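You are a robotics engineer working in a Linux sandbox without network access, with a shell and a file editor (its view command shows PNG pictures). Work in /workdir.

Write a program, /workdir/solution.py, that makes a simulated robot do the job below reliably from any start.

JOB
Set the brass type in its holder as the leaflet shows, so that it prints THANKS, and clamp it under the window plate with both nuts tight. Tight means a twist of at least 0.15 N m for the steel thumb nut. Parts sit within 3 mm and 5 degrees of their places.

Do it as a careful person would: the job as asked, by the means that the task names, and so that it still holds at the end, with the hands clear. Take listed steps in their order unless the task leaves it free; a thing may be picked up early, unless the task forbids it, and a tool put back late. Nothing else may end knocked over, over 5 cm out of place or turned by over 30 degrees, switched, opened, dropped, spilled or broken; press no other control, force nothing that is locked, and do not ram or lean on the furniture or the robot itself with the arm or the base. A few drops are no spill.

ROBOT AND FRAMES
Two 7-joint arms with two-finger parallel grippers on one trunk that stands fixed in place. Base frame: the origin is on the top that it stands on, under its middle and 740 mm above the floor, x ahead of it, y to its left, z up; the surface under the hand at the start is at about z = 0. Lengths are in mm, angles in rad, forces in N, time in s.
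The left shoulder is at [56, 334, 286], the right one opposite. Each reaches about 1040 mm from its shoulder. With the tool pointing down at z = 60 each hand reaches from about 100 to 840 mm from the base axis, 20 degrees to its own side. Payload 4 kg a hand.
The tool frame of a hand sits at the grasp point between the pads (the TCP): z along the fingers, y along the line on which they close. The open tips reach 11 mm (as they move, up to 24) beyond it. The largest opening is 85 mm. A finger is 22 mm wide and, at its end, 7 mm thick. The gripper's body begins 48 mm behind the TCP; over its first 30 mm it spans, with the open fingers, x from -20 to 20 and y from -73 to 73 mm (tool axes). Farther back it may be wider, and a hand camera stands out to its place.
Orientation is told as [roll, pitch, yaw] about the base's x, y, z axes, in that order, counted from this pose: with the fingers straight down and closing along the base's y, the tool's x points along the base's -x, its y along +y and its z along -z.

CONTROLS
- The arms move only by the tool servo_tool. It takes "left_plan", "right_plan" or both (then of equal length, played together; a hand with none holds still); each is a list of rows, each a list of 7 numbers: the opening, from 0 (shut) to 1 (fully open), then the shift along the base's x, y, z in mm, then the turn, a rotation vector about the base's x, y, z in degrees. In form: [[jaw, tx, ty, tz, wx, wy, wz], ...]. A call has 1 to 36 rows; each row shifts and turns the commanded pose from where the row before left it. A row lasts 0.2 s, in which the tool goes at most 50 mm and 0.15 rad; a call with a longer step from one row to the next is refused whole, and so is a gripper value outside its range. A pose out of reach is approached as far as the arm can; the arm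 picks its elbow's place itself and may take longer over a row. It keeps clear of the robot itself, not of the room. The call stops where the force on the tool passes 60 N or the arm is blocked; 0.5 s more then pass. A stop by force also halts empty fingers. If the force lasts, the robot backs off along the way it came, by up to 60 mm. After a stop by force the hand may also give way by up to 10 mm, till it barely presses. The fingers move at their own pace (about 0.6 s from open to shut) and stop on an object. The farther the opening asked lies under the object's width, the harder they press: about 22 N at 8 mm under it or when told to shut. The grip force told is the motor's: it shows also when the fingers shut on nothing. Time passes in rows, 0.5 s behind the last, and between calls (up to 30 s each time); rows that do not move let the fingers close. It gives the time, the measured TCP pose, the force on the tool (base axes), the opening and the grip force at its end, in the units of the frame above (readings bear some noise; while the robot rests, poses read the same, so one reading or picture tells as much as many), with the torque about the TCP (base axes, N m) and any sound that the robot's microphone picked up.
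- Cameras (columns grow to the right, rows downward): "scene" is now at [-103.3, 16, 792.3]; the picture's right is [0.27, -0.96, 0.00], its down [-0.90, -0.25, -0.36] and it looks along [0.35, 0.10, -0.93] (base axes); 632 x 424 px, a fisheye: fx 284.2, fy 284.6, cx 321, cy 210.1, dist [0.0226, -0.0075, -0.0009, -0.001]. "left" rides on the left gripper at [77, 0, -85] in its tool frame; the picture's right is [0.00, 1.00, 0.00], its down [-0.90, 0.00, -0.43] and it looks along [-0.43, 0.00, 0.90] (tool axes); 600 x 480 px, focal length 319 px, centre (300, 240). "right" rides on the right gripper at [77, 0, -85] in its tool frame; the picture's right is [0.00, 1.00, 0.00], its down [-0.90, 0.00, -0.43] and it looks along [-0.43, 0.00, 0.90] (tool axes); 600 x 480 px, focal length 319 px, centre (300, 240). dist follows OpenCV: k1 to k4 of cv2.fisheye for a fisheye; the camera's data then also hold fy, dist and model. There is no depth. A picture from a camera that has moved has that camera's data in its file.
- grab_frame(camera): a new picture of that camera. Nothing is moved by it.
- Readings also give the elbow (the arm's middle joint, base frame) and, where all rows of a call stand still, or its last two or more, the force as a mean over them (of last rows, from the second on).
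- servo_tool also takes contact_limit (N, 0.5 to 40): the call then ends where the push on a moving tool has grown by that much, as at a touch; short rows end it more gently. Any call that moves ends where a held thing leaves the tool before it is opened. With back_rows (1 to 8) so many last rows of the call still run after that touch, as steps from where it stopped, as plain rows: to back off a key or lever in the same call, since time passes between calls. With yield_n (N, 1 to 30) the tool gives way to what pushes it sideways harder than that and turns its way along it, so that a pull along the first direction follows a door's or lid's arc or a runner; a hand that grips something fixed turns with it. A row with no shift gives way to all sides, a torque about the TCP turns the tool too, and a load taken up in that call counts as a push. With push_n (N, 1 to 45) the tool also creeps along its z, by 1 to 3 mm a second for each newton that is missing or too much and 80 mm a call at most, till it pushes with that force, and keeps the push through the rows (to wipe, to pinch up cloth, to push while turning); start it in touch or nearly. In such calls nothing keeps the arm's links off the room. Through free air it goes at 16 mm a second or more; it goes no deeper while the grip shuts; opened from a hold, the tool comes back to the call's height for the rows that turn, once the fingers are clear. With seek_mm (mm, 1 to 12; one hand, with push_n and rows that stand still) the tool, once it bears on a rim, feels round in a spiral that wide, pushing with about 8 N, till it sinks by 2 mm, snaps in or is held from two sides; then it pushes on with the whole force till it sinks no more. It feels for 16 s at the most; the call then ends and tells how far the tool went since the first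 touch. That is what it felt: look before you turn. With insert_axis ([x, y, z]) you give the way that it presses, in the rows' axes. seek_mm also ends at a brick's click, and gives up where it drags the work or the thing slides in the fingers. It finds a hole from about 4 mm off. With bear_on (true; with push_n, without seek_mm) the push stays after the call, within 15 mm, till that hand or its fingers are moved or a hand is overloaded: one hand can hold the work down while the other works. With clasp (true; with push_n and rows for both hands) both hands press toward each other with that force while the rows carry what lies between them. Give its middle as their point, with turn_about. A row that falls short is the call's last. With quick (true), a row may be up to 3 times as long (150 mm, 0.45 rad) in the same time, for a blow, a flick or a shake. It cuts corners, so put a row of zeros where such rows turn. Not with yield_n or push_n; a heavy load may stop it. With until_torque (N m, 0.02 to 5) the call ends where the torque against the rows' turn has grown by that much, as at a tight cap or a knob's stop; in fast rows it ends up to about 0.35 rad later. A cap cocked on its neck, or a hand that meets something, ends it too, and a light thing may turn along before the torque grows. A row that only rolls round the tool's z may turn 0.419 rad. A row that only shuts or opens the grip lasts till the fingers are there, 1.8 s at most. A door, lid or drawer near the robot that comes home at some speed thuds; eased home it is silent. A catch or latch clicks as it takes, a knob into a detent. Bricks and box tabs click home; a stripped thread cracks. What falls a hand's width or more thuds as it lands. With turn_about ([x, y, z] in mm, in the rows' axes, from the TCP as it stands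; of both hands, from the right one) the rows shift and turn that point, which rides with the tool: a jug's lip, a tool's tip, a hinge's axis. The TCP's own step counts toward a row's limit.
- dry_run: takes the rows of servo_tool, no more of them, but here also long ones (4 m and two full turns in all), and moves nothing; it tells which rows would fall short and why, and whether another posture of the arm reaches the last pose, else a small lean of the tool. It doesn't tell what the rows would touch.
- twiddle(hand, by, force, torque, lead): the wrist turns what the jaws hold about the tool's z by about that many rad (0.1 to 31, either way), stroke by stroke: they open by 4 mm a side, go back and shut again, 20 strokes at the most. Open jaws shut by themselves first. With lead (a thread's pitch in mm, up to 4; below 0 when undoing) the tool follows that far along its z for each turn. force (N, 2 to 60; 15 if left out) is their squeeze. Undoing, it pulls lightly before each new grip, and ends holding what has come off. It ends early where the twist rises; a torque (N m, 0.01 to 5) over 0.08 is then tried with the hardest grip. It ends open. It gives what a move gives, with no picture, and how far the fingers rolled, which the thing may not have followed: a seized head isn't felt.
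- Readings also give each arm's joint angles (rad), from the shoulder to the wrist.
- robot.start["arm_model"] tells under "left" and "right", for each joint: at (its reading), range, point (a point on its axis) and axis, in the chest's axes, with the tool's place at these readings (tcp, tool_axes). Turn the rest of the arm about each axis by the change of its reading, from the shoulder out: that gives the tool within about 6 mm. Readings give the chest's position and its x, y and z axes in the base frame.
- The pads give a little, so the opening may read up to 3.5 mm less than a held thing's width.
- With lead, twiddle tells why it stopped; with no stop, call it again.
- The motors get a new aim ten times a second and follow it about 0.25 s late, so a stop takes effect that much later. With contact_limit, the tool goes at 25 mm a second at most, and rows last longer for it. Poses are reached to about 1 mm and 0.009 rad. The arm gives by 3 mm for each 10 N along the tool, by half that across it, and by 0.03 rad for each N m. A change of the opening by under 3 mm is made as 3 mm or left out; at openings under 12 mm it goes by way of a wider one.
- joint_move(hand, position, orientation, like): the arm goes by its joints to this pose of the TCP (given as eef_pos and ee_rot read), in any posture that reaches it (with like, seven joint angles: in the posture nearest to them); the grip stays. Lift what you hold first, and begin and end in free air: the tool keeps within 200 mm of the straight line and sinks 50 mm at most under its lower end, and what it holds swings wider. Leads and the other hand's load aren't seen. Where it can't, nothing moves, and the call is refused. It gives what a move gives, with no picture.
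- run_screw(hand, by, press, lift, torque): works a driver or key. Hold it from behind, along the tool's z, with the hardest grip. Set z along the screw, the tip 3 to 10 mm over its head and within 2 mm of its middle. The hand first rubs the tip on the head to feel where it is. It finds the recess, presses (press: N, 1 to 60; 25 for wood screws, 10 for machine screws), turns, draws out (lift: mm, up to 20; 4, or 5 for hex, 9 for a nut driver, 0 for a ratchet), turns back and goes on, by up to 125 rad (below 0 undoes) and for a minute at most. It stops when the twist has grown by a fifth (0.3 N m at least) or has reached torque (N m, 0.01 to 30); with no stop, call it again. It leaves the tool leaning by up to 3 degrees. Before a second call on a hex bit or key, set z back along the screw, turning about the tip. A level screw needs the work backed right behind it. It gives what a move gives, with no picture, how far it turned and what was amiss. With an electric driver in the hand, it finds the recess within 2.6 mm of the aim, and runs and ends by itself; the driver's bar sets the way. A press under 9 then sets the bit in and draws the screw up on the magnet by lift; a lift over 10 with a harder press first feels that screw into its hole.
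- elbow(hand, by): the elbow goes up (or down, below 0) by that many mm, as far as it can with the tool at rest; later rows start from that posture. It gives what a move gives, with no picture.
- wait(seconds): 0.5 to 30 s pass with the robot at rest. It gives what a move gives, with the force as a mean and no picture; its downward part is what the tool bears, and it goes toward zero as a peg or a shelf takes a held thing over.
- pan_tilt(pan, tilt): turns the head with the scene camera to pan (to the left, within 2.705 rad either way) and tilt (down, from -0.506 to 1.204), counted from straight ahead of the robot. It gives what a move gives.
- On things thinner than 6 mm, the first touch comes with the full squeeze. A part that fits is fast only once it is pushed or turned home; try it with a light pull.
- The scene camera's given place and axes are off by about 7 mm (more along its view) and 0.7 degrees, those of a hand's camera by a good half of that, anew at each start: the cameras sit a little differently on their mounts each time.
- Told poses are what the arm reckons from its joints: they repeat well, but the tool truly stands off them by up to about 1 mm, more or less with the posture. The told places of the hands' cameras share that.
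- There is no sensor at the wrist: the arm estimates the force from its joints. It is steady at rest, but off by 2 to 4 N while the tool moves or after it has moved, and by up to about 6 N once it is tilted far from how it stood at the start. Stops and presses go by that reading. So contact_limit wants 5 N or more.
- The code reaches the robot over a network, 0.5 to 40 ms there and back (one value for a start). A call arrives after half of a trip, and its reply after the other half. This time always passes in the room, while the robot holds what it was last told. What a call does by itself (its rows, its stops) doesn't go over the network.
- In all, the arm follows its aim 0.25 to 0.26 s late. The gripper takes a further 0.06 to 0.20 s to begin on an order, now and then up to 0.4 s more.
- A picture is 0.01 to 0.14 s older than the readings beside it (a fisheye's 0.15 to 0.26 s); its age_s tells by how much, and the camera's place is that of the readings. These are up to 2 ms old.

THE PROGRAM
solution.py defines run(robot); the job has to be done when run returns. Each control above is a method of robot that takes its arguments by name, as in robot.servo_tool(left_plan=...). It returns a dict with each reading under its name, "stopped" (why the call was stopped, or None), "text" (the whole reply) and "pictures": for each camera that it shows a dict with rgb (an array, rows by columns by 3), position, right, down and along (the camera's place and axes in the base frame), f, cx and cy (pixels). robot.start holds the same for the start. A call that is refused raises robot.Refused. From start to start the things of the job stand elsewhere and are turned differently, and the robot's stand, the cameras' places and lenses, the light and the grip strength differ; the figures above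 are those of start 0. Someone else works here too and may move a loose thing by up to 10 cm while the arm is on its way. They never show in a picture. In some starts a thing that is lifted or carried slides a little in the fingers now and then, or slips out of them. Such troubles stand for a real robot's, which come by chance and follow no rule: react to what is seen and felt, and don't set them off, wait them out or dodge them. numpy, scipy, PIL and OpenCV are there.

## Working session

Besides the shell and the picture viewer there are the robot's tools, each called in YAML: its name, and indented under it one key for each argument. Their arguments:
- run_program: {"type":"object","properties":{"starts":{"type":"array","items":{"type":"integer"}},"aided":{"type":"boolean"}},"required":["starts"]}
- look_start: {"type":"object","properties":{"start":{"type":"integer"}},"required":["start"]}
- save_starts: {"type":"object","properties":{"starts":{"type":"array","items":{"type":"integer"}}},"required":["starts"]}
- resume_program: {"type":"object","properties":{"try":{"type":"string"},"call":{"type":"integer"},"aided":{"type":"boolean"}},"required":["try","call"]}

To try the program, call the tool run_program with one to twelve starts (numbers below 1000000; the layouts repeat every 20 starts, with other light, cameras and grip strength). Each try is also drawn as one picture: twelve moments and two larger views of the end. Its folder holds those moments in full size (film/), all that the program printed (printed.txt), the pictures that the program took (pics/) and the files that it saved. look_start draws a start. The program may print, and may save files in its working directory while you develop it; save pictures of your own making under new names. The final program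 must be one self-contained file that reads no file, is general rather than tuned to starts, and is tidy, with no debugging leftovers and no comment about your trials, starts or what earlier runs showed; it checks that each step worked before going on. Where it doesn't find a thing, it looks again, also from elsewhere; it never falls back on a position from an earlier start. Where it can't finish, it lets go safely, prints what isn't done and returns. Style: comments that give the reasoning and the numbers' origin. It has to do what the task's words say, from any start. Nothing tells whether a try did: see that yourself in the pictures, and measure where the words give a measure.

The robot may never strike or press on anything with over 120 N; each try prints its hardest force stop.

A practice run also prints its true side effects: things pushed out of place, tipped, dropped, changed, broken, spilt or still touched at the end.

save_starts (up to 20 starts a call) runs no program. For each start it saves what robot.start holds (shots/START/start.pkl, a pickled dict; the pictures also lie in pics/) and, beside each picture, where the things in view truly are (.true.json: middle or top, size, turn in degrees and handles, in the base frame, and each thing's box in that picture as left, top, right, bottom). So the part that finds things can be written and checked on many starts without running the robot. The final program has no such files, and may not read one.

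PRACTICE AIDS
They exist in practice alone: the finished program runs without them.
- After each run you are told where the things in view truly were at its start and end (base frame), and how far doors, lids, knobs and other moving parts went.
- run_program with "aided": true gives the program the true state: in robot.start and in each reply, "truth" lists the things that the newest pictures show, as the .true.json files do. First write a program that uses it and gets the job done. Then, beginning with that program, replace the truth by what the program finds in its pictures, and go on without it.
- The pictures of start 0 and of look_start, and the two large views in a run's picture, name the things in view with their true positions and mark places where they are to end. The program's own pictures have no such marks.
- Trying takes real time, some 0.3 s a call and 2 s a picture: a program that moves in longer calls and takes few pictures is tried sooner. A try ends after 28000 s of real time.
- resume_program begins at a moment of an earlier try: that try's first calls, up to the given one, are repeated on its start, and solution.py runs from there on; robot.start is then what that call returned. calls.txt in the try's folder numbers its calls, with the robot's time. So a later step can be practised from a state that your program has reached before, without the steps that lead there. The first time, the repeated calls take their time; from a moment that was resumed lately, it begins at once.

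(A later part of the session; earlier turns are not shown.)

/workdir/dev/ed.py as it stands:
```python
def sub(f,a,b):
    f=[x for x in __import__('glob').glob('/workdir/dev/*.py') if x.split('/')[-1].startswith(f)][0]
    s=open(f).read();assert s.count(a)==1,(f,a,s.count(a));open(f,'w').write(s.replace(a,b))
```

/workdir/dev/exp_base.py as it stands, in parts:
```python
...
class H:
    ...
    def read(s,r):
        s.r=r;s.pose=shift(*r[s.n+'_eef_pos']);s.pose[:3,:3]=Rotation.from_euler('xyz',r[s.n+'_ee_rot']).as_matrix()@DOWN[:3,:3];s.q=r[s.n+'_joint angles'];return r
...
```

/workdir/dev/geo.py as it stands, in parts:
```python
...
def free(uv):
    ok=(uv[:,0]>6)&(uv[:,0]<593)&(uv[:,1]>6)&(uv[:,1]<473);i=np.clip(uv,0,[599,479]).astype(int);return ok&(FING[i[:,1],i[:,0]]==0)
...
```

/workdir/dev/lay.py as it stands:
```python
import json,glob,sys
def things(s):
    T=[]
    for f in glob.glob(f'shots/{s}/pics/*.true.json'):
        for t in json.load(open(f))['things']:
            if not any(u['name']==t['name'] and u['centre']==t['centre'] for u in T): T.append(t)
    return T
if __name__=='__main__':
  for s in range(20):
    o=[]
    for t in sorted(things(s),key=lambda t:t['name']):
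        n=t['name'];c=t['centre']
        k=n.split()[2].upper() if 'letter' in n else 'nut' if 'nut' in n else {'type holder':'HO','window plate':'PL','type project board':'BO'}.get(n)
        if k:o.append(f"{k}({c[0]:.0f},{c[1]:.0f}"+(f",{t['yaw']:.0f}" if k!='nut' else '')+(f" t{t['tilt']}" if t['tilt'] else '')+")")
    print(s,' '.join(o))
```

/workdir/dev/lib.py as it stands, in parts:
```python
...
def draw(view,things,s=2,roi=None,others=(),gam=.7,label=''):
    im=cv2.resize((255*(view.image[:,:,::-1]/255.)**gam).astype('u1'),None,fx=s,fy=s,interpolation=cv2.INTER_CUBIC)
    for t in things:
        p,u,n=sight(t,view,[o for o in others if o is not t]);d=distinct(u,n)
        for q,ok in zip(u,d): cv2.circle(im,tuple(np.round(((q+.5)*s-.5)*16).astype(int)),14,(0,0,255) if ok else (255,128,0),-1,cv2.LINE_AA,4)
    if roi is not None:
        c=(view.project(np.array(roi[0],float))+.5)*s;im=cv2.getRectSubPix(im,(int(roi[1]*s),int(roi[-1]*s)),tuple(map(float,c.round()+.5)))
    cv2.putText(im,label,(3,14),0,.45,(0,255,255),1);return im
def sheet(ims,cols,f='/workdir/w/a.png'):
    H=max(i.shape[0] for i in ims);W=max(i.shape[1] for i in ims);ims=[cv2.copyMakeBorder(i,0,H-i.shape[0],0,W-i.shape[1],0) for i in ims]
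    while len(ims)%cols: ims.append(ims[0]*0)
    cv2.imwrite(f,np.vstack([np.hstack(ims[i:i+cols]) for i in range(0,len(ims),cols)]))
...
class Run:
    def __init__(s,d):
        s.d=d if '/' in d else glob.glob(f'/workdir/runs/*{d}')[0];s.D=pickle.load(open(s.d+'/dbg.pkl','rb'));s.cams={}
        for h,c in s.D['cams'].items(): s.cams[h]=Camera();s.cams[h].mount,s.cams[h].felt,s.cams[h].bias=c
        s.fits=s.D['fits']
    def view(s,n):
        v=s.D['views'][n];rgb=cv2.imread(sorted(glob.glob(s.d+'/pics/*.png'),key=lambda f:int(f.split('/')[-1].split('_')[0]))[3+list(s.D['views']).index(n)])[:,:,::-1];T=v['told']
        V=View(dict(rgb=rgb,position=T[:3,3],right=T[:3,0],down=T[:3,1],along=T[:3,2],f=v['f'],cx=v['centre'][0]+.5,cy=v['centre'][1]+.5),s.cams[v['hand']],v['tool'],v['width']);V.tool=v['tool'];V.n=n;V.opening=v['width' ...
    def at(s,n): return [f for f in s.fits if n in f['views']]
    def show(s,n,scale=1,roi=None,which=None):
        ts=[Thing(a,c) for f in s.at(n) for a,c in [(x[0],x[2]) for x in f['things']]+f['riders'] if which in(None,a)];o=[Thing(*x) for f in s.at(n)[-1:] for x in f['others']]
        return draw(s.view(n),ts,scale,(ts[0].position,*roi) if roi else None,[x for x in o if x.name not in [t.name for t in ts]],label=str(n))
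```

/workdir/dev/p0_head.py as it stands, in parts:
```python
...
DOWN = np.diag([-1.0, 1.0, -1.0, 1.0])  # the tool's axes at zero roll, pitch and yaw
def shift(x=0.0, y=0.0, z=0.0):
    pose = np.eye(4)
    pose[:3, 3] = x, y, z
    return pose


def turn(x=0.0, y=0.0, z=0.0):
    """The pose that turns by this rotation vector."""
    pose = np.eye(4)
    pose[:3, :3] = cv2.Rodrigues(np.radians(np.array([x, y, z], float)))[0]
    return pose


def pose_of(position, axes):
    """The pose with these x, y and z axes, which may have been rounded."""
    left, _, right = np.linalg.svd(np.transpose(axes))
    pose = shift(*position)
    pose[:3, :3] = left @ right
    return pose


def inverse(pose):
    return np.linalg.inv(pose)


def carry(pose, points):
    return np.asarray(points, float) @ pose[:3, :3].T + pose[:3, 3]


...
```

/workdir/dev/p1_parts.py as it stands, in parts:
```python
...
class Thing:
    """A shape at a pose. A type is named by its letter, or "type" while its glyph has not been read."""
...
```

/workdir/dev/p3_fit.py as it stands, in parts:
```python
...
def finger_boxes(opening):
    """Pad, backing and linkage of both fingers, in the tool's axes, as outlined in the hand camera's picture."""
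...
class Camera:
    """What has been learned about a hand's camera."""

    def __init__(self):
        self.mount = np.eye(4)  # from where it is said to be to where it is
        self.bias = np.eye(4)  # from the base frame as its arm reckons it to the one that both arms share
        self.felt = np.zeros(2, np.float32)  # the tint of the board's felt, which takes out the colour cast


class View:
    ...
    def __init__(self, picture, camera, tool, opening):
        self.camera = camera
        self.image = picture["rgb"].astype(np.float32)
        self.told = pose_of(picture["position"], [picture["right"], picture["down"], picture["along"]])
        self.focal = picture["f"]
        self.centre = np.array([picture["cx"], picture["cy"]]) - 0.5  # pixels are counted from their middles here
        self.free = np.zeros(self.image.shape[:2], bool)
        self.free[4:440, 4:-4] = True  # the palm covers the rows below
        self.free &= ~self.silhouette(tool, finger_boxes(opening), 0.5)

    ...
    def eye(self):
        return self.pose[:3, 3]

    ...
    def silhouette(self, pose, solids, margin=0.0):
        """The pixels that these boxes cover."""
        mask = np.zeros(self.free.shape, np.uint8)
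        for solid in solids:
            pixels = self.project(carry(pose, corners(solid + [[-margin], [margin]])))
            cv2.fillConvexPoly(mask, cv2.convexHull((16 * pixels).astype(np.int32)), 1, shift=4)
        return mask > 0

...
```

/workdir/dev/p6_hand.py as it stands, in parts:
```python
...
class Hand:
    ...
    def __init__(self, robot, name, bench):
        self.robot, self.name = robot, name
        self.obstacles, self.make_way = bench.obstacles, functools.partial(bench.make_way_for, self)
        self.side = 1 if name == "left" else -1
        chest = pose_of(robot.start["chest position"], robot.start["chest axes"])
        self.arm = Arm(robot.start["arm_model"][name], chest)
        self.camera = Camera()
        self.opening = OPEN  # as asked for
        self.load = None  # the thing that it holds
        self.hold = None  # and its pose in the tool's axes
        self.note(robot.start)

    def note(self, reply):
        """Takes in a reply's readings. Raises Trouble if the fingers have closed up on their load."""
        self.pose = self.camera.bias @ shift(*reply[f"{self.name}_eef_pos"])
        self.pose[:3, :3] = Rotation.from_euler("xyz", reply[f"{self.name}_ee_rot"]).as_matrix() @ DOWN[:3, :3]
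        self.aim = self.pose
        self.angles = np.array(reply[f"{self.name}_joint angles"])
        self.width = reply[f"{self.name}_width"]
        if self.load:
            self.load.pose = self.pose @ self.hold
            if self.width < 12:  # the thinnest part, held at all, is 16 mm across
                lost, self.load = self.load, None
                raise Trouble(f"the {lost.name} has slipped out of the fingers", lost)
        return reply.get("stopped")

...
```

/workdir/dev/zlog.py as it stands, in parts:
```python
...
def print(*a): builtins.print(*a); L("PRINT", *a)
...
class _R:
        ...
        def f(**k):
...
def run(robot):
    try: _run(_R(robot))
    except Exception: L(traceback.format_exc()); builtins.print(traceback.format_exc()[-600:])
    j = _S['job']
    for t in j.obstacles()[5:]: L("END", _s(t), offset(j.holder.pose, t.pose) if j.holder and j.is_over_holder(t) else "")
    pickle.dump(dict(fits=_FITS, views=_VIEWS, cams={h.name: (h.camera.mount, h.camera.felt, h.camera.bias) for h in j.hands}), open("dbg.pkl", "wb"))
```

```bash
cd /workdir; cat > w/e.py <<'E'
exec(open('dev/ed.py').read())
sub('p3_','''    def __init__(self):
        self.mount = np.eye(4)  # from where it is said to be to where it is
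''','''    def __init__(self, picture, tool):
        # Its place is reckoned from the tool's: the place told with each picture strays from that by up to 1 mm.
        self.place = inverse(tool) @ pose_of(picture["position"], [picture[key] for key in ("right", "down", "along")])
        self.mount = np.eye(4)  # from where it is said to be to where it is
''')
sub('p3_','''        self.told = pose_of(picture["position"], [picture["right"], picture["down"], picture["along"]])
''','''        self.told = inverse(camera.bias) @ tool @ camera.place
''')
sub('p6_','''        self.camera = Camera()
''','''        self.camera = Camera(robot.start["pictures"][name], self.told_pose(robot.start))
''')
sub('p6_','''    def note(self, reply):
''','''    def told_pose(self, reply):
        pose = shift(*reply[f"{self.name}_eef_pos"])
        pose[:3, :3] = Rotation.from_euler("xyz", reply[f"{self.name}_ee_rot"]).as_matrix()
        return pose @ DOWN

    def note(self, reply):
''')
sub('p6_','''        self.pose = self.camera.bias @ shift(*reply[f"{self.name}_eef_pos"])
        self.pose[:3, :3] = Rotation.from_euler("xyz", reply[f"{self.name}_ee_rot"]).as_matrix() @ DOWN[:3, :3]
        self.aim = self.pose
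''','''        self.pose = self.aim = self.camera.bias @ self.told_pose(reply)
''')
sub('zlog',"(h.camera.mount, h.camera.felt, h.camera.bias)","(h.camera.mount, h.camera.felt, h.camera.bias, h.camera.place)")
sub('lib',"s.cams[h]=Camera();s.cams[h].mount,s.cams[h].felt,s.cams[h].bias=c","s.cams[h]=Camera.__new__(Camera);s.cams[h].mount,s.cams[h].felt,s.cams[h].bias=c[:3];s.cams[h].place=c[3] if len(c)>3 else np.eye(4)")
sub('lib',"V.tool=v['tool'];V.n=n;V.opening=v['width'];return V","V.told=T;V.free[4:440,4:-4]=True;V.free&=~V.silhouette(v['tool'],finger_boxes(v['width']),.5);V.tool=v['tool'];V.n=n;V.opening=v['width'];V.truth=v.get('truth');V.load=v.get('load');return V")
E
python3 w/e.py
cat > dev/t9.py <<'E'
exec(open('dev/lib.py').read())
# in-hand truth in the tool's axes, per carry
for r in sys.argv[1:]:
  R=Run(r);print('==',r);last=None
  for n,v in R.D['views'].items():
    if not v.get('load') or not v.get('truth'): continue
    name,P=v['load'];t=min(v['truth'],key=lambda t:np.linalg.norm(t['centre']-P[:3,3]))
    c=carry(inverse(v['tool']@DOWN),t['centre']);f=R.at(n)
    new=last is None or P[2,3]<24 or name!=last[0]
    if new: c0=c;print();print(n,name,end=': ')
    else: print(n,(c-c0).round(0).astype(int),'t',t['tilt'],'met %.2f'%f[0]['met'][0] if f else '',end=' | ')
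    last=name,n
  print()
E
python3 dev/t9.py 017_start0 017_start3 017_start4 017_start6 017_start7 017_start8 | grep -v '^$' | cut -c1-150
```

```text
== 017_start0
154 T: 157 [1 0 0] t 1 met 1.00 | 159 [ 1  0 -1] t 0 met 1.00 | 
267 H: 270 [0 0 0] t 0 met 0.84 | 272 [-1  0 -1] t 0 met 0.84 | 
287 A: 290 [ 0  1 -1] t 0 met 0.98 | 292 [-1  1  0] t 0 met 0.95 | 
307 N: 310 [ 1 -1 -1] t 0 met 0.83 | 312 [ 1 -1  0] t 0 met 0.81 | 
327 K: 330 [0 0 0] t 0 met 0.95 | 332 [0 1 0] t 0 met 0.97 | 
347 S: 
369 S: 372 [0 0 0] t 0 met 0.97 | 374 [0 0 0] t 1 met 0.95 | 
397 plate: 400 [ 1 -1 -1] t 1 met 0.95 | 402 [ 0 -1 -1] t 1 met 0.97 | 
416 nut: 
437 nut: 440 [-1  0  0] t 0 met 0.90 | 442 [-2  0  0] t 0 met 0.85 | 
457 nut: 460 [ 0  2 -1] t 0 met 1.00 | 
484 nut: 487 [0 2 0] t 1 met 1.00 | 
511 nut: 514 [0 1 0] t 0 met 0.97 | 516 [0 2 0] t 0 met 0.95 | 
== 017_start3
156 T: 159 [0 1 0] t 0 met 0.93 | 
183 T: 186 [-2  1  0] t 0 met 0.95 | 
210 T: 213 [-1  0 -1] t 0 met 0.95 | 215 [-1  0 -1] t 0 met 0.91 | 
230 H: 233 [ 0  0 -1] t 0 met 0.92 | 235 [-1  0  0] t 0 met 0.92 | 
250 A: 253 [ 0 -2  0] t 0 met 1.00 | 255 [ 0 -2  0] t 0 met 1.00 | 
270 N: 273 [-1  0  0] t 0 met 0.76 | 275 [0 0 0] t 0 met 0.80 | 
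290 K: 
311 K: 314 [0 0 0] t 0 met 0.98 | 316 [ 1 -1  0] t 0 met 0.95 | 
331 S: 334 [-1 -1  0] t 0 met 1.00 | 336 [-1  0  0] t 0 met 0.98 | 
359 plate: 362 [0 1 0] t 0 met 0.95 | 364 [ 0  1 -1] t 0 met 0.99 | 
378 nut: 381 [-1  0  0] t 0 met 0.98 | 383 [ 0 -1  0] t 0 met 1.00 | 
399 nut: 402 [0 0 0] t 0 met 0.88 | 404 [0 1 0] t 0 met 0.85 | 
== 017_start4
158 T: 161 [ 1 -1  0] t 0 met 1.00 | 
181 T: 184 [ 0 -1  0] t 0 met 1.00 | 186 [ 0 -1 -1] t 0 met 1.00 | 
201 H: 204 [ 0 -1  0] t 0 met 0.94 | 206 [-1  0 -1] t 0 met 0.91 | 
221 A: 224 [ 0  0 -2] t 0 met 0.96 | 226 [ 0  0 -2] t 1 met 0.94 | 
241 N: 244 [ 0  0 -1] t 0 met 0.81 | 246 [1 0 0] t 0 met 0.81 | 
261 K: 
282 K: 285 [0 1 0] t 0 met 0.97 | 
309 K: 312 [0 2 0] t 0 met 0.98 | 314 [ 0  2 -1] t 0 met 0.90 | 
329 S: 332 [0 0 1] t 0 met 0.98 | 334 [0 0 0] t 0 met 0.98 | 
357 plate: 360 [ 0  0 -1] t 0 met 0.99 | 362 [ 1  0 -1] t 0 met 0.97 | 
376 nut: 379 [-2  0  1] t 1 met 0.93 | 381 [-2  0  0] t 1 met 0.90 | 
395 nut: 398 [2 0 1] t 0 met 0.97 | 
422 nut: 425 [1 0 0] t 0 met 1.00 | 427 [2 0 1] t 0 met 0.89 | 
== 017_start6
156 T: 159 [0 2 0] t 0 met 1.00 | 
183 T: 186 [2 1 0] t 1 met 1.00 | 
210 T: 213 [1 1 0] t 0 met 0.95 | 
237 T: 240 [1 0 0] t 1 met 0.95 | 
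264 T: 267 [1 1 0] t 1 met 0.95 | 269 [2 1 0] t 0 met 0.95 | 
307 H: 310 [0 0 0] t 1 met 0.95 | 312 [ 0  0 -1] t 0 met 0.98 | 
327 A: 330 [-2 -2 -1] t 0 met 0.96 | 
354 A: 357 [-2 -1  0] t 0 met 0.96 | 
381 A: 384 [-2 -2  0] t 0 met 0.96 | 
408 A: 411 [-2 -1  0] t 0 met 0.96 | 413 [-2 -1  0] t 0 met 0.96 | 
428 N: 431 [-1  0 -1] t 0 met 0.87 | 433 [0 0 0] t 0 met 0.86 | 
448 K: 451 [-1 -2  0] t 0 met 0.97 | 
475 K: 478 [-1 -1  0] t 0 met 0.95 | 480 [-2 -1  0] t 0 met 0.94 | 
495 S: 498 [-1  0 -1] t 0 met 1.00 | 500 [-2  1  0] t 0 met 0.97 | 
523 plate: 
579 plate: 582 [ 0  0 -1] t 0 met 0.93 | 584 [-1  0 -1] t 0 met 0.92 | 
599 nut: 
620 nut: 623 [ 1 -2  0] t 0 met 0.97 | 
647 nut: 650 [ 0 -2 -2] t 0 met 0.95 | 
674 nut: 677 [ 0 -2  0] t 1 met 0.97 | 
701 nut: 
723 nut: 726 [ 1 -2  0] t 0 met 0.85 | 
750 nut: 
771 nut: 774 [ 1 -1  0] t 0 met 0.95 | 
798 nut: 801 [ 0 -1  0] t 1 met 0.90 | 803 [ 1 -1  1] t 1 met 0.88 | 
842 nut: 845 [-1  2  0] t 0 met 0.93 | 847 [0 2 0] t 0 met 0.88 | 
== 017_start7
161 T: 164 [ 1 -1  0] t 1 met 1.00 | 
188 T: 
209 T: 212 [ 1 -1 -4] t 1 met 1.00 | 
236 T: 239 [ 1  0 -2] t 1 met 1.00 | 241 [ 1  0 -2] t 1 met 1.00 | 
257 H: 260 [0 0 0] t 0 met 0.84 | 262 [0 0 0] t 0 met 0.84 | 
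277 A: 280 [0 0 0] t 0 met 0.98 | 282 [ 0 -1 -1] t 0 met 0.98 | 
297 N: 300 [0 0 0] t 0 met 0.88 | 302 [-1 -1  0] t 0 met 0.87 | 
393 K: 
414 K: 417 [-2 -1 -1] t 0 met 0.98 | 
441 K: 444 [-1  2  0] t 0 met 0.92 | 446 [-2  1  0] t 1 met 0.92 | 
461 S: 464 [-1  0  0] t 0 met 0.98 | 466 [ 0  0 -1] t 0 met 0.95 | 
489 plate: 
== 017_start8
365 T: 368 [0 0 0] t 0 met 1.00 | 370 [0 0 0] t 0 met 1.00 | 
385 H: 388 [ 0 -1  0] t 0 met 0.83 | 390 [ 0 -1  0] t 0 met 0.84 | 
405 A: 408 [ 0 -1  0] t 0 met 0.95 | 410 [1 0 0] t 0 met 0.93 | 
425 N: 
446 N: 449 [1 0 0] t 0 met 0.87 | 451 [0 0 0] t 1 met 0.89 | 
466 K: 
487 K: 490 [ 1 -1 -3] t 2 met 0.90 | 
514 K: 517 [0 1 0] t 0 met 0.97 | 519 [0 1 0] t 0 met 0.81 | 
534 S: 537 [0 0 0] t 0 met 1.00 | 539 [-1  1  0] t 0 met 0.98 | 
562 plate: 565 [ 0 -1  0] t 0 met 1.00 | 567 [0 0 0] t 0 met 1.00 | 
581 nut: 584 [ 0 -1 -1] t 0 met 0.93 | 586 [0 0 0] t 0 met 0.95 | 
747 nut: 750 [0 0 0] t 180 met 0.98 | 752 [0 1 0] t 179 met 0.93 | 
```

```bash
cd /workdir; sed -n '/> lay_plate/,$p' runs/017_start7/log.txt | grep -v "glide\|survey" | sed -n '12,60p' | cut -c1-170; cat > dev/t8.py <<'E'
exec(open('dev/lib.py').read())
R=Run('017_start7');F=[f for f in R.fits if f['things'][0][0]=='plate' and len(f['views'])==3][0]
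sheet([R.show(n,1,None,'plate')[60:420] for n in F['views']],3)
print([t for t in R.view(F['views'][0]).truth if 'plate' in t['name']])
E
python3 dev/t8.py
```

```text
[ 480    821   874]   > confirm K[284.6   39.11  28.55   0.01   0.11 -91.47] <3>
[ 480    821   874]    fit K[284.59  39.44  28.59  -0.04   0.05 -91.64] by [-0.33 -0.02  0.04  0.06 -0.05 -0.17] met 0.83 views [474, 477, 480]
[ 480    821   874]   > confirm S[285.13  60.4   28.6    0.07   0.12 -91.1 ] <3>
[ 480    821   874]    fit S[285.15  60.58  28.47   0.01   0.06 -91.4 ] by [-0.18  0.02 -0.13  0.07 -0.05 -0.3 ] met 0.94 views [474, 477, 480]
[ 480    821   874]  > choose_grip plate[390.67 -87.73  22.58  -0.04  -0.61 -91.8 ] <12> .
[ 482    821   875]  < choose_grip (left,grip[  0.     0.    12.65   0.     0.   180.  ]w52.0,64.00,[283.56   5.74  29.57   0.06   0.11 -91.78])
[ 482    821   875]  > pick_up plate[390.67 -87.73  22.58  -0.04  -0.61 -91.8 ] left grip[  0.     0.    12.65   0.     0.   180.  ]w52.0 64.00
[ 485    826   878]   > confirm plate[390.67 -87.73  22.58  -0.04  -0.61 -91.8 ] <1>
[ 485    826   878]    fit plate[390.41 -87.4   22.73   0.1   -0.59 -91.77] by [-0.32 -0.27  0.14 -0.02  0.14  0.04] met 0.90 views [485]
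[ 485    826   878]   > take plate[390.41 -87.4   22.73   0.1   -0.59 -91.77] [390.28 -87.42  35.38   0.1   -0.59  88.23] 52.00
[ 489    830   885]  TRUTH window plate [391.0, -87.0, 21.0] -92.0 0 vs plate[390.41 -87.4   22.73   0.1   -0.59 -91.77]
[ 489    830   885]  fit plate[390.12 -87.57  22.86   0.09  -0.58 -91.77] by [ 0.18 -0.28  0.14 -0.   -0.01 -0.  ] met 0.98 views [489]
[ 491    833   889]  STOPPED joint_move stopped (left hand): the held thing left the tool; the commanded pose is now the measured one
[ 491    833   889] PRINT While trying to lay the plate on: the plate has slipped out of the fingers.
[ 491    833   889] > get_clear
[ 491    833   889]  > release
[ 493    836   891] > take_stock plate[295.34  -5.62  59.86  -0.13  -0.23 -91.71]
[ 511    883   927]  > find_again plate[295.34  -5.62  59.86  -0.13  -0.23 -91.71] (-0.62,-0.08) 0.25 (23.00,13,33,45) .
[ 520    893   937]   fit plate[297.07  -8.58  25.28   1.32  -3.52 -91.5 ] by [2.91 1.82 2.28 3.48 1.42 0.21] met 0.53 views [514, 517, 520]
[ 520    893   937]   fit plate[295.71  -8.73  10.07   2.42   0.56 -94.11] by [ 3.1   0.46 -2.93 -0.69  2.39 -2.4 ] met 0.45 views [514, 517, 520]
[ 520    893   938]   fit plate[297.24  -6.31  36.59  -0.31  -2.35 -91.49] by [ 0.64  1.92  3.59  2.35 -0.24  0.22] met 0.50 views [514, 517, 520]
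[ 520    893   938]   fit plate[296.51  -6.53  50.61  -0.86   0.62 -91.32] by [ 0.88  1.19  5.61 -0.6  -0.87  0.39] met 0.59 views [514, 517, 520]
[ 520    893   938]  < find_again [296.51  -6.53  50.61  -0.86   0.62 -91.32]
[ 520    893   938]  > find_parts .
[ 520    893   940] > lay_plate
[ 520    893   940]  > choose_grip plate[296.51  -6.53  50.61  -0.86   0.62 -91.32] <12> .
[ 522    893   942]  < choose_grip (right,grip[  0.     0.    12.65   0.     0.   180.  ]w52.0,64.00,[283.56   5.74  29.57   0.06   0.11 -91.78])
[ 522    893   942]  > pick_up plate[296.51  -6.53  50.61  -0.86   0.62 -91.32] right grip[  0.     0.    12.65   0.     0.   180.  ]w52.0 64.00
[ 525    901   946]   > confirm plate[296.51  -6.53  50.61  -0.86   0.62 -91.32] <1>
[ 525    901   946]    fit plate[297.87  -5.59  50.42  -0.98   0.62 -90.99] by [-0.98  1.34 -0.16  0.   -0.12  0.33] met 0.48 views [525]
[ 525    901   946] PRINT While trying to lay the plate on: the plate is not where it was.
[ 525    901   946] > get_clear
[ 525    901   946] > take_stock plate[296.51  -6.53  50.61  -0.86   0.62 -91.32]
[ 543    957   989]  > find_again plate[296.51  -6.53  50.61  -0.86   0.62 -91.32] (-0.62,-0.08) 0.25 (23.00,13,33,45) .
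[ 552    969  1000]   fit plate[297.62  -6.92  29.14  -1.42  -2.08 -91.15] by [ 0.36  1.12  6.14  2.11 -1.37  0.18] met 0.73 views [546, 549, 552]
[ 552    969  1000]   fit plate[298.22  -3.46  13.78   0.2   -1.07 -91.07] by [-3.11  1.64  0.78  1.07  0.22  0.25] met 0.70 views [546, 549, 552]
[ 552    969  1000]   fit plate[298.04  -6.63  34.08   0.78   3.26 -90.89] by [ 0.06  1.53  1.08 -3.27  0.72  0.43] met 0.66 views [546, 549, 552]
[ 552    969  1001]   fit plate[296.96  -7.25  49.15   0.01  -0.45 -91.32] by [0.7  0.47 4.15 0.45 0.02 0.  ] met 0.67 views [546, 549, 552]
[ 552    969  1001]  < find_again [297.62  -6.92  29.14  -1.42  -2.08 -91.15]
[ 552    969  1001]  > find_parts .
[ 552    969  1003] > lay_plate
[ 552    969  1003]  > choose_grip plate[297.62  -6.92  29.14  -1.42  -2.08 -91.15] <12> .
[ 552    969  1003]  > lay_out plate[297.62  -6.92  29.14  -1.42  -2.08 -91.15]
[ 552    969  1003] PRINT While trying to lay the plate on: there is no way to grip the plate.
[ 552    969  1003] > get_clear
[ 552    969  1003] > take_stock plate[297.62  -6.92  29.14  -1.42  -2.08 -91.15]
[ 569   1025  1047]  > find_again plate[297.62  -6.92  29.14  -1.42  -2.08 -91.15] (-0.62,-0.08) 0.25 (23.00,13,33,45) .
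[ 578   1034  1056]   fit plate[297.74  -6.17  28.59  -0.38  -3.31 -91.16] by [-0.75  0.11  5.59  3.32 -0.31 -0.01] met 0.51 views [572, 575, 578]
[ 578   1034  1056]   fit plate[298.69  -7.49  11.77   1.61  -1.68 -90.85] by [ 0.55  1.08 -1.23  1.65  1.63  0.3 ] met 0.57 views [572, 575, 578]
[{'name': 'window plate', 'centre': [391.0, -87.0, 21.0], 'size': [232.0, 52.0, 5.0], 'yaw': -92.0, 'tilt': 0, 'foot_top_z': [18.0, 23.0]}]
```

View /workdir/w/a.png

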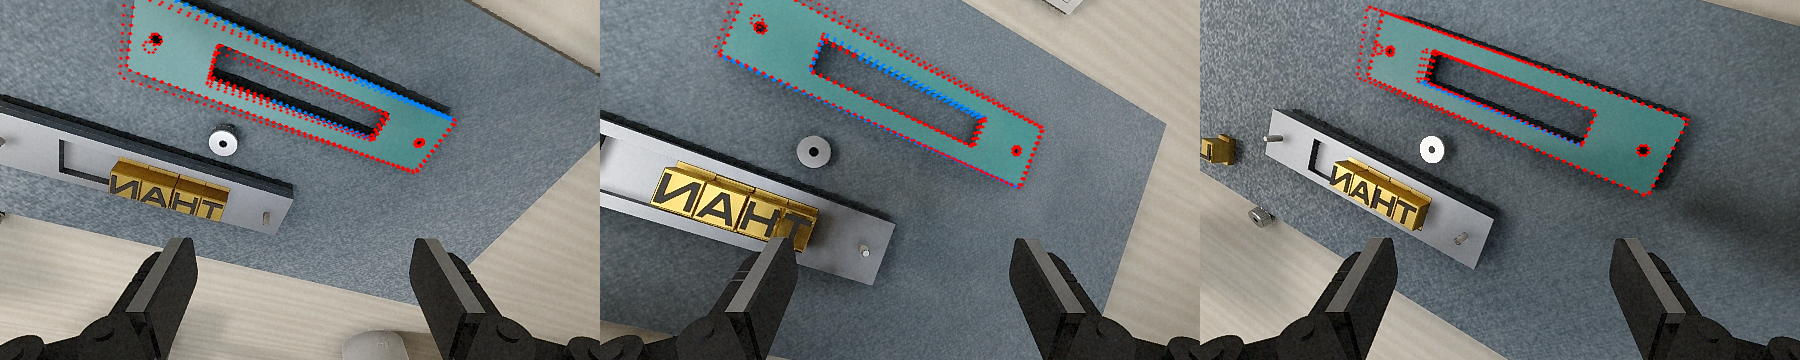

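```bash
cd /workdir; cat > dev/t8.py <<'E'
exec(open('dev/lib.py').read())
R=Run('017_start7')
sheet([draw(R.view(n),[],1,label=str(n))[40:400] for n in (514,517,520)],3)
print([t for t in R.view(520).truth if 'plate' in t['name']])
E
python3 dev/t8.py
```

```text
[{'name': 'window plate', 'centre': [321.0, -28.0, 25.0], 'size': [232.0, 52.0, 5.0], 'yaw': -91.0, 'tilt': 11, 'foot_top_z': [17.0, 33.0]}]
```

View /workdir/w/a.png

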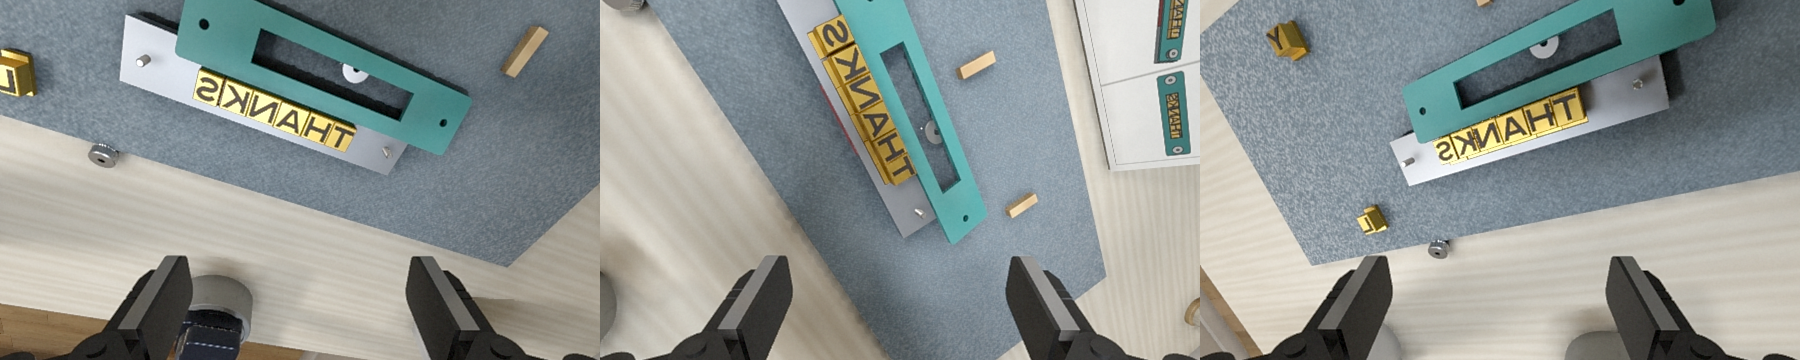

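```bash
cd /workdir; sed -n '/> set_type T/,/> set_type H/p' runs/017_start8/log.txt | grep "PRINT\|< choose\|< examine\|> take \|> put_down\|STOP\|TOUCH\| w[0-9]*\.[0-9]$" | grep -v "glide.* w\(8\|3\|4\)[0-9]" | cut -c1-200 | head -50
```

```text
[ 153    274   308]   < choose_grip (left,grip[ -21.61    0.     -2.29   -0.   -105.      0.  ]w22.0,34.00,[260.   -20.    18.25  -0.   -90.   180.  ])
[ 156    286   315]    > take type[502.77 -23.23   9.23   7.24  90.11  -4.55] [500.64 -23.08  30.86  -1.13 -14.56  -4.6 ] 22.00
[ 159    290   319] PRINT While trying to set the T: the fingers have not got the type.
[ 170    308   346]  < examine type[503.62 -24.1    9.04   5.62  87.79  -3.69]
[ 172    308   351]   < choose_grip (left,grip[ -18.71    0.     -1.51   -0.   -105.      0.  ]w22.0,34.00,[260.   -20.    18.25  -0.   -90.   180.  ])
[ 175    323   357]    > take type[503.93 -24.37   8.9    5.59  87.82  -3.51] [501.77 -24.28  27.55  -0.95 -16.97  -3.66] 22.00
[ 178    327   361] PRINT While trying to set the T: the fingers have not got the type.
[ 189    345   388]  < examine type[503.39 -25.44   9.43   4.98  94.83  -3.48]
[ 191    345   394]   < choose_grip (left,grip[ -19.97    0.     -5.6    -0.   -105.      0.  ]w30.0,42.00,[260.   -20.    18.25  -0.   -90.   180.  ])
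[ 194    361   400]    > take type[502.32 -25.38   8.81   4.99  90.74  -4.52] [497.06 -24.61  28.85  -2.11 -14.03  -2.96] 30.00
[ 198    367   406]   STOPPED servo_tool stopped in row 3 (left hand): the held thing left the tool; the commanded pose is now the measured one
[ 198    367   406] PRINT While trying to set the T: the type has slipped out of the fingers.
[ 209    385   432]  < examine type[500.93 -30.    12.7    2.92 114.43  -1.24]
[ 211    385   437]   < choose_grip (left,grip[ -16.78    0.     -6.19   -0.   -120.      0.  ]w22.0,34.00,[ 300.   -160.     18.25   -0.    -90.    180.  ])
[ 214    402   443]    > take type[502.07 -29.89  12.91   3.61 111.3   -1.8 ] [502.42 -29.92  30.79  -0.23  -8.64  -1.88] 22.00
[ 217    406   446] PRINT While trying to set the T: the fingers have not got the type.
[ 228    424   472]  < examine type[501.3  -31.34  13.06   0.33 113.     0.01]
[ 230    424   477]   < choose_grip (left,grip[ -18.16    0.    -12.37   -0.   -105.      0.  ]w30.0,42.00,[ 300.   -160.     18.25   -0.    -90.    180.  ])
[ 233    440   483]    > take type[501.86 -31.28  12.71   1.02 110.01  -0.38] [496.46 -31.27  34.     0.19   5.02  -0.58] 30.00
[ 237    445   488]   > put_down [ 300.   -160.     18.25   -0.    -90.    180.  ]
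[ 238    450   494]    STOPPED joint_move stopped (left hand): the held thing left the tool; the commanded pose is now the measured one
[ 238    450   494] PRINT While trying to set the T: the type has slipped out of the fingers.
[ 253    468   518]  < examine type[475.49 -52.99  20.84  -2.36 177.69 138.09]
[ 255    468   522]   < choose_grip (left,grip[ -13.29    0.    -20.79   -0.   -135.      0.  ]w30.0,42.00,[ 300.   -160.     18.25   -0.    -90.    180.  ])
[ 258    485   528]    > take type[ 476.24  -52.71   20.1   -95.02  151.27 -160.22] [ 466.34  -62.28   40.58   32.3   -33.21 -135.39] 30.00
[ 262    490   533]   > put_down [ 300.   -160.     18.25   -0.    -90.    180.  ]
[ 264    493   537]    STOPPED joint_move stopped (left hand): the held thing left the tool; the commanded pose is now the measured one
[ 264    493   537] PRINT While trying to set the T: the type has slipped out of the fingers.
[ 331    640   688]   < examine type[447.39 -77.28  17.75 -84.36  32.94  68.59]
[ 333    640   696]   < choose_grip (right,grip[-17.94   0.    21.44   0.   -45.     0.  ]w22.0,34.00,[ 300. -160.   19.    0.    0.  180.])
[ 336    655   701]    > take type[447.38 -76.58  17.42 -86.14  32.16  68.8 ] [454.88 -55.86  34.62 -44.18  15.88  69.23] 22.00
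[ 340    660   706]   glide [456.   -56.4   79.59 -44.08  16.11  69.28] miss [-0.73  0.82 -0.36  0.07  0.17  0.04]  w22.1
[ 340    660   706]   > put_down [ 300. -160.   19.    0.    0.  180.]
[ 344    674   722]    glide [ 317.9  -159.9    52.33   -0.25   45.02 -179.76] miss [ 0.45 -0.4  -0.4  -0.19  0.04  0.08]  w22.1
[ 345    676   726]    glide [ 317.9  -159.9    35.33   -0.25   45.02 -179.76] miss [-4.85 -0.29 -6.55 -0.15  0.04 -0.  ] TOUCH w22.1
[ 356    692   741]    < examine T[ 299.9  -159.15   19.      0.      0.      1.06]
[ 358    692   742]  < choose_grip (right,grip[ -3.1    0.    22.87   0.     0.   180.  ]w22.0,34.00,[345.69  64.8   29.64  -0.19  -0.11  -2.23])
[ 361    705   751]   > take T[ 300.19 -159.28   18.96    0.01    0.06    0.34] [ 297.11 -159.3    41.83    0.01    0.06 -179.66] 22.00
[ 366    710   756]  glide [ 297.   -159.4    86.99    0.23   -0.17 -179.97] miss [-0.3   0.3  -0.2  -0.11 -0.06  0.  ]  w22.1
[ 369    714   763]   glide [339.67  65.2   62.54   0.2   -0.34 177.57] miss [-0.04  0.71  0.35 -0.1  -0.05 -0.22]  w22.1
[ 371    715   764]   glide [339.67  64.78  61.52   0.2   -0.22 177.53] miss [ 0.75  0.25  0.24 -0.09  0.07 -0.26]  w22.1
[ 372    718   769]   glide [339.66  64.78  50.02   0.2   -0.22 177.53] miss [ 0.15  0.16 -1.76 -0.1   0.07  0.26]  w22.1
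[ 373    719   771]  glide [342.66  64.66  53.22   0.2   -0.22 177.53] miss [-0.65  0.29  0.93 -0.1  -0.04  0.15]  w22.1
```

```bash
cd /workdir; sed -n '/^\[ 153/,/^\[ 160/p' runs/017_start8/log.txt | cut -c1-170 | tail -9; cat > dev/t8.py <<'E'
exec(open('dev/lib.py').read())
R=Run('017_start8');ims=[]
for n in (156,164,167,170,194,214,233,258):
    v=R.view(n);tt=[t for t in v.truth if 'letter t' in t['name']];print(n,[(t['centre'],t['yaw'],t['tilt'],t['size']) for t in tt])
    f=R.at(n);t=Thing('type',f[0]['things'][0][2]) if f else Thing('type',shift(503.62,-24.1,9.04)@turn(5.62,87.79,0)@turn(z=-3.69))
    ims.append(draw(v,[t],3,(t.position,130,110),label=str(n)))
sheet(ims,4)
E
python3 dev/t8.py
```

```text
[1610   2995  3604] END Y[429.21 170.24  19.     0.     0.   -88.81] 
[1610   2995  3604] END L[234.09 176.11  19.     0.     0.   -85.74] 
[1610   2995  3604] END S[240.11  62.42  29.03  -0.49  -0.02   0.22] [-53.4   -0.24   4.08  -0.24  -0.05  -0.2 ]
[1610   2995  3604] END A[303.77  63.2   29.18  -0.31   0.08   0.77] [10.26  0.06  4.27 -0.06  0.05  0.35]
[1610   2995  3604] END nut[394.61  63.28  35.38  -0.15  -0.07   0.34] [101.1   -0.54  10.52   0.1   -0.1   -0.08]
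[1610   2995  3604] END T[347.2   62.76  28.95  -0.34  -0.01   0.23] [53.69 -0.69  4.06 -0.09 -0.04 -0.19]
[1610   2995  3604] END N[281.66  62.51  29.09  -0.36  -0.06   0.49] [-11.86  -0.47   4.16  -0.11  -0.09   0.07]
[1610   2995  3604] END K[260.29  62.54  29.15  -0.34  -0.09  -0.23] [-33.22  -0.28   4.21  -0.09  -0.13  -0.65]
[1610   2995  3604] END nut[192.36  61.73  35.19  -0.29  -0.06   0.31] [-101.15   -0.62   10.21   -0.04   -0.09   -0.11]
156 [([503.0, -23.0, 10.0], 1.0, 90, [20.0, 30.0, 23.0])]
164 [([504.0, -24.0, 10.0], -4.0, 90, [20.0, 30.0, 23.0])]
167 [([504.0, -24.0, 10.0], -4.0, 90, [20.0, 30.0, 23.0])]
170 [([504.0, -24.0, 10.0], -4.0, 90, [20.0, 30.0, 23.0])]
194 [([504.0, -25.0, 10.0], -4.0, 90, [20.0, 30.0, 23.0])]
214 [([501.0, -30.0, 13.0], -2.0, 117, [20.0, 30.0, 23.0])]
233 [([502.0, -31.0, 13.0], -1.0, 116, [20.0, 30.0, 23.0])]
258 [([476.0, -53.0, 20.0], 44.0, 180, [20.0, 30.0, 23.0])]
```

View /workdir/w/a.png

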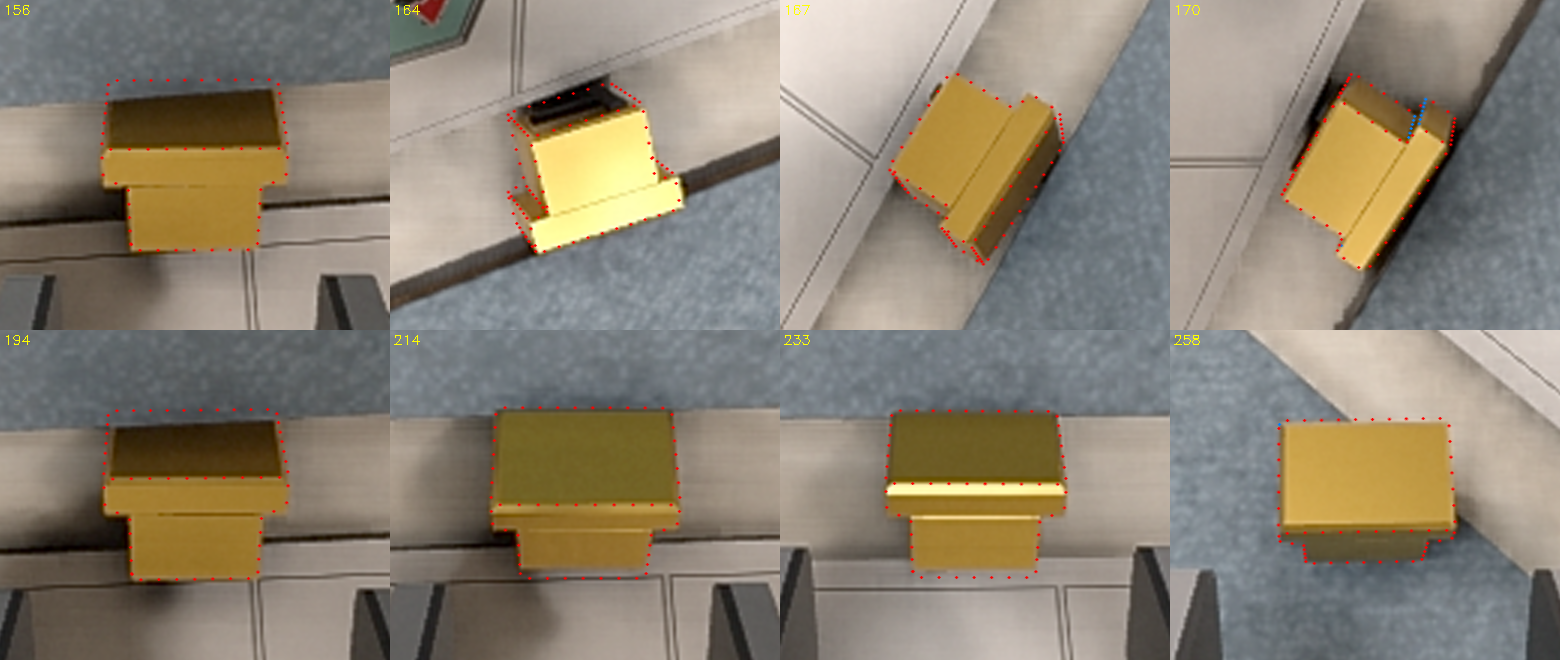

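```bash
cd /workdir; awk '/> start_nut -1/{f=1} f' runs/017_start8/log.txt | grep "PRINT\|< choose\|< examine\|> take \|> put_down\|STOP\|TRUTH\|> lay_out\|slack\|twiddle\|wrench" | cut -c1-190 | head -44; grep -h "< slack" runs/017_*/log.txt | awk '{printf "%s ", $NF}'
```

```text
[ 591   1071  1198]  > lay_out nut[ 186.01 -206.9    11.34    1.04  -46.8  -163.79]
[ 593   1071  1202]   < choose_grip (right,grip[ -16.17   -4.33   17.75   15.53  -57.96 -165.  ]w22.0,28.00,[ 240. -180.   13.    0.    0.   90.])
[ 596   1086  1210]    > take nut[ 185.49 -206.94   11.8     1.16  -46.42 -163.74] [ 182.43 -198.69   34.56  -25.86    8.61   19.68] 22.00
[ 600   1091  1214]   STOPPED servo_tool stopped in row 3 (right hand): the held thing left the tool; the commanded pose is now the measured one
[ 600   1091  1214] PRINT While trying to put the second nut on: the nut has slipped out of the fingers.
[ 611   1111  1231]  < examine nut[ 178.54 -210.5    -1.07   -8.45  -47.4   167.31]
[ 611   1111  1231]  > lay_out nut[ 178.54 -210.5    -1.07   -8.45  -47.4   167.31]
[ 611   1111  1236] PRINT While trying to put the second nut on: there is no way to grip the nut.
[ 620   1144  1260]  < examine nut[ 176.91 -210.47   -1.47    2.04  -88.17 -178.57]
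[ 620   1144  1260]  > lay_out nut[ 176.91 -210.47   -1.47    2.04  -88.17 -178.57]
[ 620   1144  1262] PRINT While trying to put the second nut on: there is no way to grip the nut.
[ 629   1175  1285]  < examine nut[ 176.46 -209.9     1.08    1.83  -88.65 -178.72]
[ 629   1175  1285]  > lay_out nut[ 176.46 -209.9     1.08    1.83  -88.65 -178.72]
[ 632   1193  1298]   < choose_grip (left,grip[-25.37   0.     7.    -0.   -90.     0.  ]w22.0,34.00,[ 220. -200.   18.   -0.  -90.  180.])
[ 635   1206  1306] PRINT While trying to put the second nut on: the nut is not where it was.
[ 646   1219  1318]  < examine nut[ 173.94 -208.5    11.44   32.1     5.39  -80.1 ]
[ 646   1219  1318]  > lay_out nut[ 173.94 -208.5    11.44   32.1     5.39  -80.1 ]
[ 648   1219  1320]   < choose_grip (left,grip[-11.87  -3.18  18.83   3.88 -14.49  15.  ]w22.0,34.00,[ 220. -200.   13.    0.    0.  180.])
[ 652   1232  1328]    > take nut[ 174.46 -208.43   11.44   33.11    4.89  -80.28] [ 171.12 -209.47   33.65   19.43   -1.43  -66.51] 22.00
[ 655   1236  1331] PRINT While trying to put the second nut on: the fingers have not got the nut.
[ 666   1248  1344]  < examine nut[ 175.74 -205.97   11.47  -36.03   82.     23.61]
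[ 666   1248  1344]  > lay_out nut[ 175.74 -205.97   11.47  -36.03   82.     23.61]
[ 668   1248  1349]   < choose_grip (left,grip[-20.06   0.    10.16   0.   -45.     0.  ]w22.0,28.00,[ 220. -200.   18.   -0.  -90.  180.])
[ 671   1257  1353]    > take nut[ 175.56 -205.78   11.34  -34.72   82.99   22.59] [ 184.91 -201.83   31.41  -17.43   41.44   22.66] 22.00
[ 675   1262  1356]   > put_down [ 220. -200.   18.   -0.  -90.  180.]
[ 694   1301  1400]    < examine nut[ 221.18 -200.8    20.18    2.36   90.18   -0.83]
[ 694   1301  1400]  > lay_out nut[ 221.18 -200.8    20.18    2.36   90.18   -0.83]
[ 696   1301  1403]   < choose_grip (left,grip[-17.94   0.    17.94   0.   -45.     0.  ]w22.0,34.00,[ 220. -200.   13.    0.    0.  180.])
[ 699   1314  1410]    > take nut[ 221.17 -200.84   19.9     1.2    90.4    -0.09] [ 239.24 -201.3    37.71    1.13   45.4    -0.49] 22.00
[ 702   1318  1413] PRINT While trying to put the second nut on: the fingers have not got the nut.
[ 713   1329  1425]  < examine nut[ 209.07 -199.57   20.62   80.03  -13.37  -99.  ]
[ 713   1329  1425]  > lay_out nut[ 209.07 -199.57   20.62   80.03  -13.37  -99.  ]
[ 715   1329  1427]   < choose_grip (left,grip[-15.01   0.    16.75  -0.   -60.   180.  ]w22.0,34.00,[ 220. -200.   13.    0.    0.  180.])
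[ 718   1338  1432]    > take nut[ 208.38 -200.17   19.78   81.37  -13.61  -99.  ] [ 205.84 -214.6    36.84   22.12   -4.14   80.67] 22.00
[ 722   1344  1437]   > put_down [ 220. -200.   13.    0.    0.  180.]
[ 738   1370  1470]    < examine nut[ 219.49 -200.54   13.      0.      0.      0.  ]
[ 740   1370  1471]  < choose_grip (left,grip[  0.     0.    21.37   0.     0.   180.  ]w22.0,34.00,[191.26  70.49  41.5   -0.07   0.04  -2.04])
[ 743   1383  1478]   > take nut[ 219.51 -200.48   13.02   -0.01    0.02    0.  ] [ 219.52 -200.48   34.4    -0.01    0.02 -180.  ] 22.00
[ 747   1387  1482]  TRUTH steel thumb nut [219.0, -201.0, 13.0] 19.0 180 vs nut[ 219.51 -200.48   13.02   -0.01    0.02    0.  ]
[ 750   1391  1489]   TRUTH steel thumb nut [191.0, 71.0, 64.0] 17.0 180 vs nut[191.18  70.39  63.62  -0.13  -0.09  -2.01]
[ 752   1393  1491]    TRUTH steel thumb nut [190.0, 70.0, 48.0] 17.0 179 vs nut[190.98  70.49  47.82   0.12   0.41  -2.01]
[ 755   1443  1550]   twiddle {'stopped': None, 'fingers rolled': 12.566, 'strokes': 5}  [191.7, 70.9, 60.2] 34.7
[ 757   1445  1552]  > slack nut[393.49  64.03  40.56  -0.14   0.08  -1.98]
[ 770   1484  1579]  < slack 4.14
3.58 0.04 4.33 0.55 3.60 -0.72 4.48 0.93 1.04 0.61 4.30 0.30 4.23 0.31 4.11 0.29 4.06 0.28 4.14 0.27 0.21 0.18 0.21 0.13 0.22 0.22 0.22 0.15 0.08 0.16 
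```

```bash
cd /workdir; cat > dev/t8.py <<'E'
exec(open('dev/lib.py').read())
R=Run('017_start8');ims=[]
for n in (605,608,611,640,643,646,652,699):
    v=R.view(n);tt=[t for t in v.truth if 'nut' in t['name'] and t['centre'][1]<-150];print(n,[(t['centre'],t['yaw'],t['tilt']) for t in tt])
    f=R.at(n);t=Thing('nut',f[0]['things'][0][2]) if f else Thing('nut',shift(*tt[0]['centre']))
    ims.append(draw(v,[t] if f else [],3,(t.position,130,110),label=str(n)))
sheet(ims,4)
E
python3 dev/t8.py; awk '/> start_nut -1/{f=1} f' runs/017_start8/log.txt | grep "PRINT\|slack\|twiddle\|wrench" | tail -42 | cut -c1-150 | sed -n '1,16p'
```

```text
605 [([174.0, -208.0, 11.0], -88.0, 90)]
608 [([174.0, -208.0, 11.0], -88.0, 90)]
611 [([174.0, -208.0, 11.0], -88.0, 90)]
640 [([174.0, -208.0, 11.0], -88.0, 90)]
643 [([174.0, -208.0, 11.0], -88.0, 90)]
646 [([174.0, -208.0, 11.0], -88.0, 90)]
652 [([174.0, -208.0, 11.0], -88.0, 90)]
699 [([221.0, -201.0, 19.0], 90.0, 90)]
[ 815   1679  1856]  < wrench True
[ 817   1681  1858]  > slack nut[191.27  70.22  38.8   -0.13  -0.01  -1.96]
[ 830   1696  1870]  < slack 0.21
[ 836   1704  1876]  > wrench
[ 899   1817  2040]  < wrench False
[ 901   1819  2041]  > slack nut[191.37  70.46  35.11   0.12  -0.03  -2.15]
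[ 914   1834  2055]  < slack 0.18
[ 920   1842  2060]  > wrench
[ 983   1955  2220]  < wrench False
[ 985   1957  2221]  > slack nut[191.16  69.09  35.14   0.06  -0.03  -1.87]
[ 998   1972  2234]  < slack 0.21
[1004   1980  2239]  > wrench
[1065   2094  2395]  < wrench False
[1067   2096  2396]  > slack nut[191.97  68.17  35.05  -0.05  -0.09  -1.7 ]
[1080   2110  2407]  < slack 0.13
[1086   2118  2413]  > wrench
```

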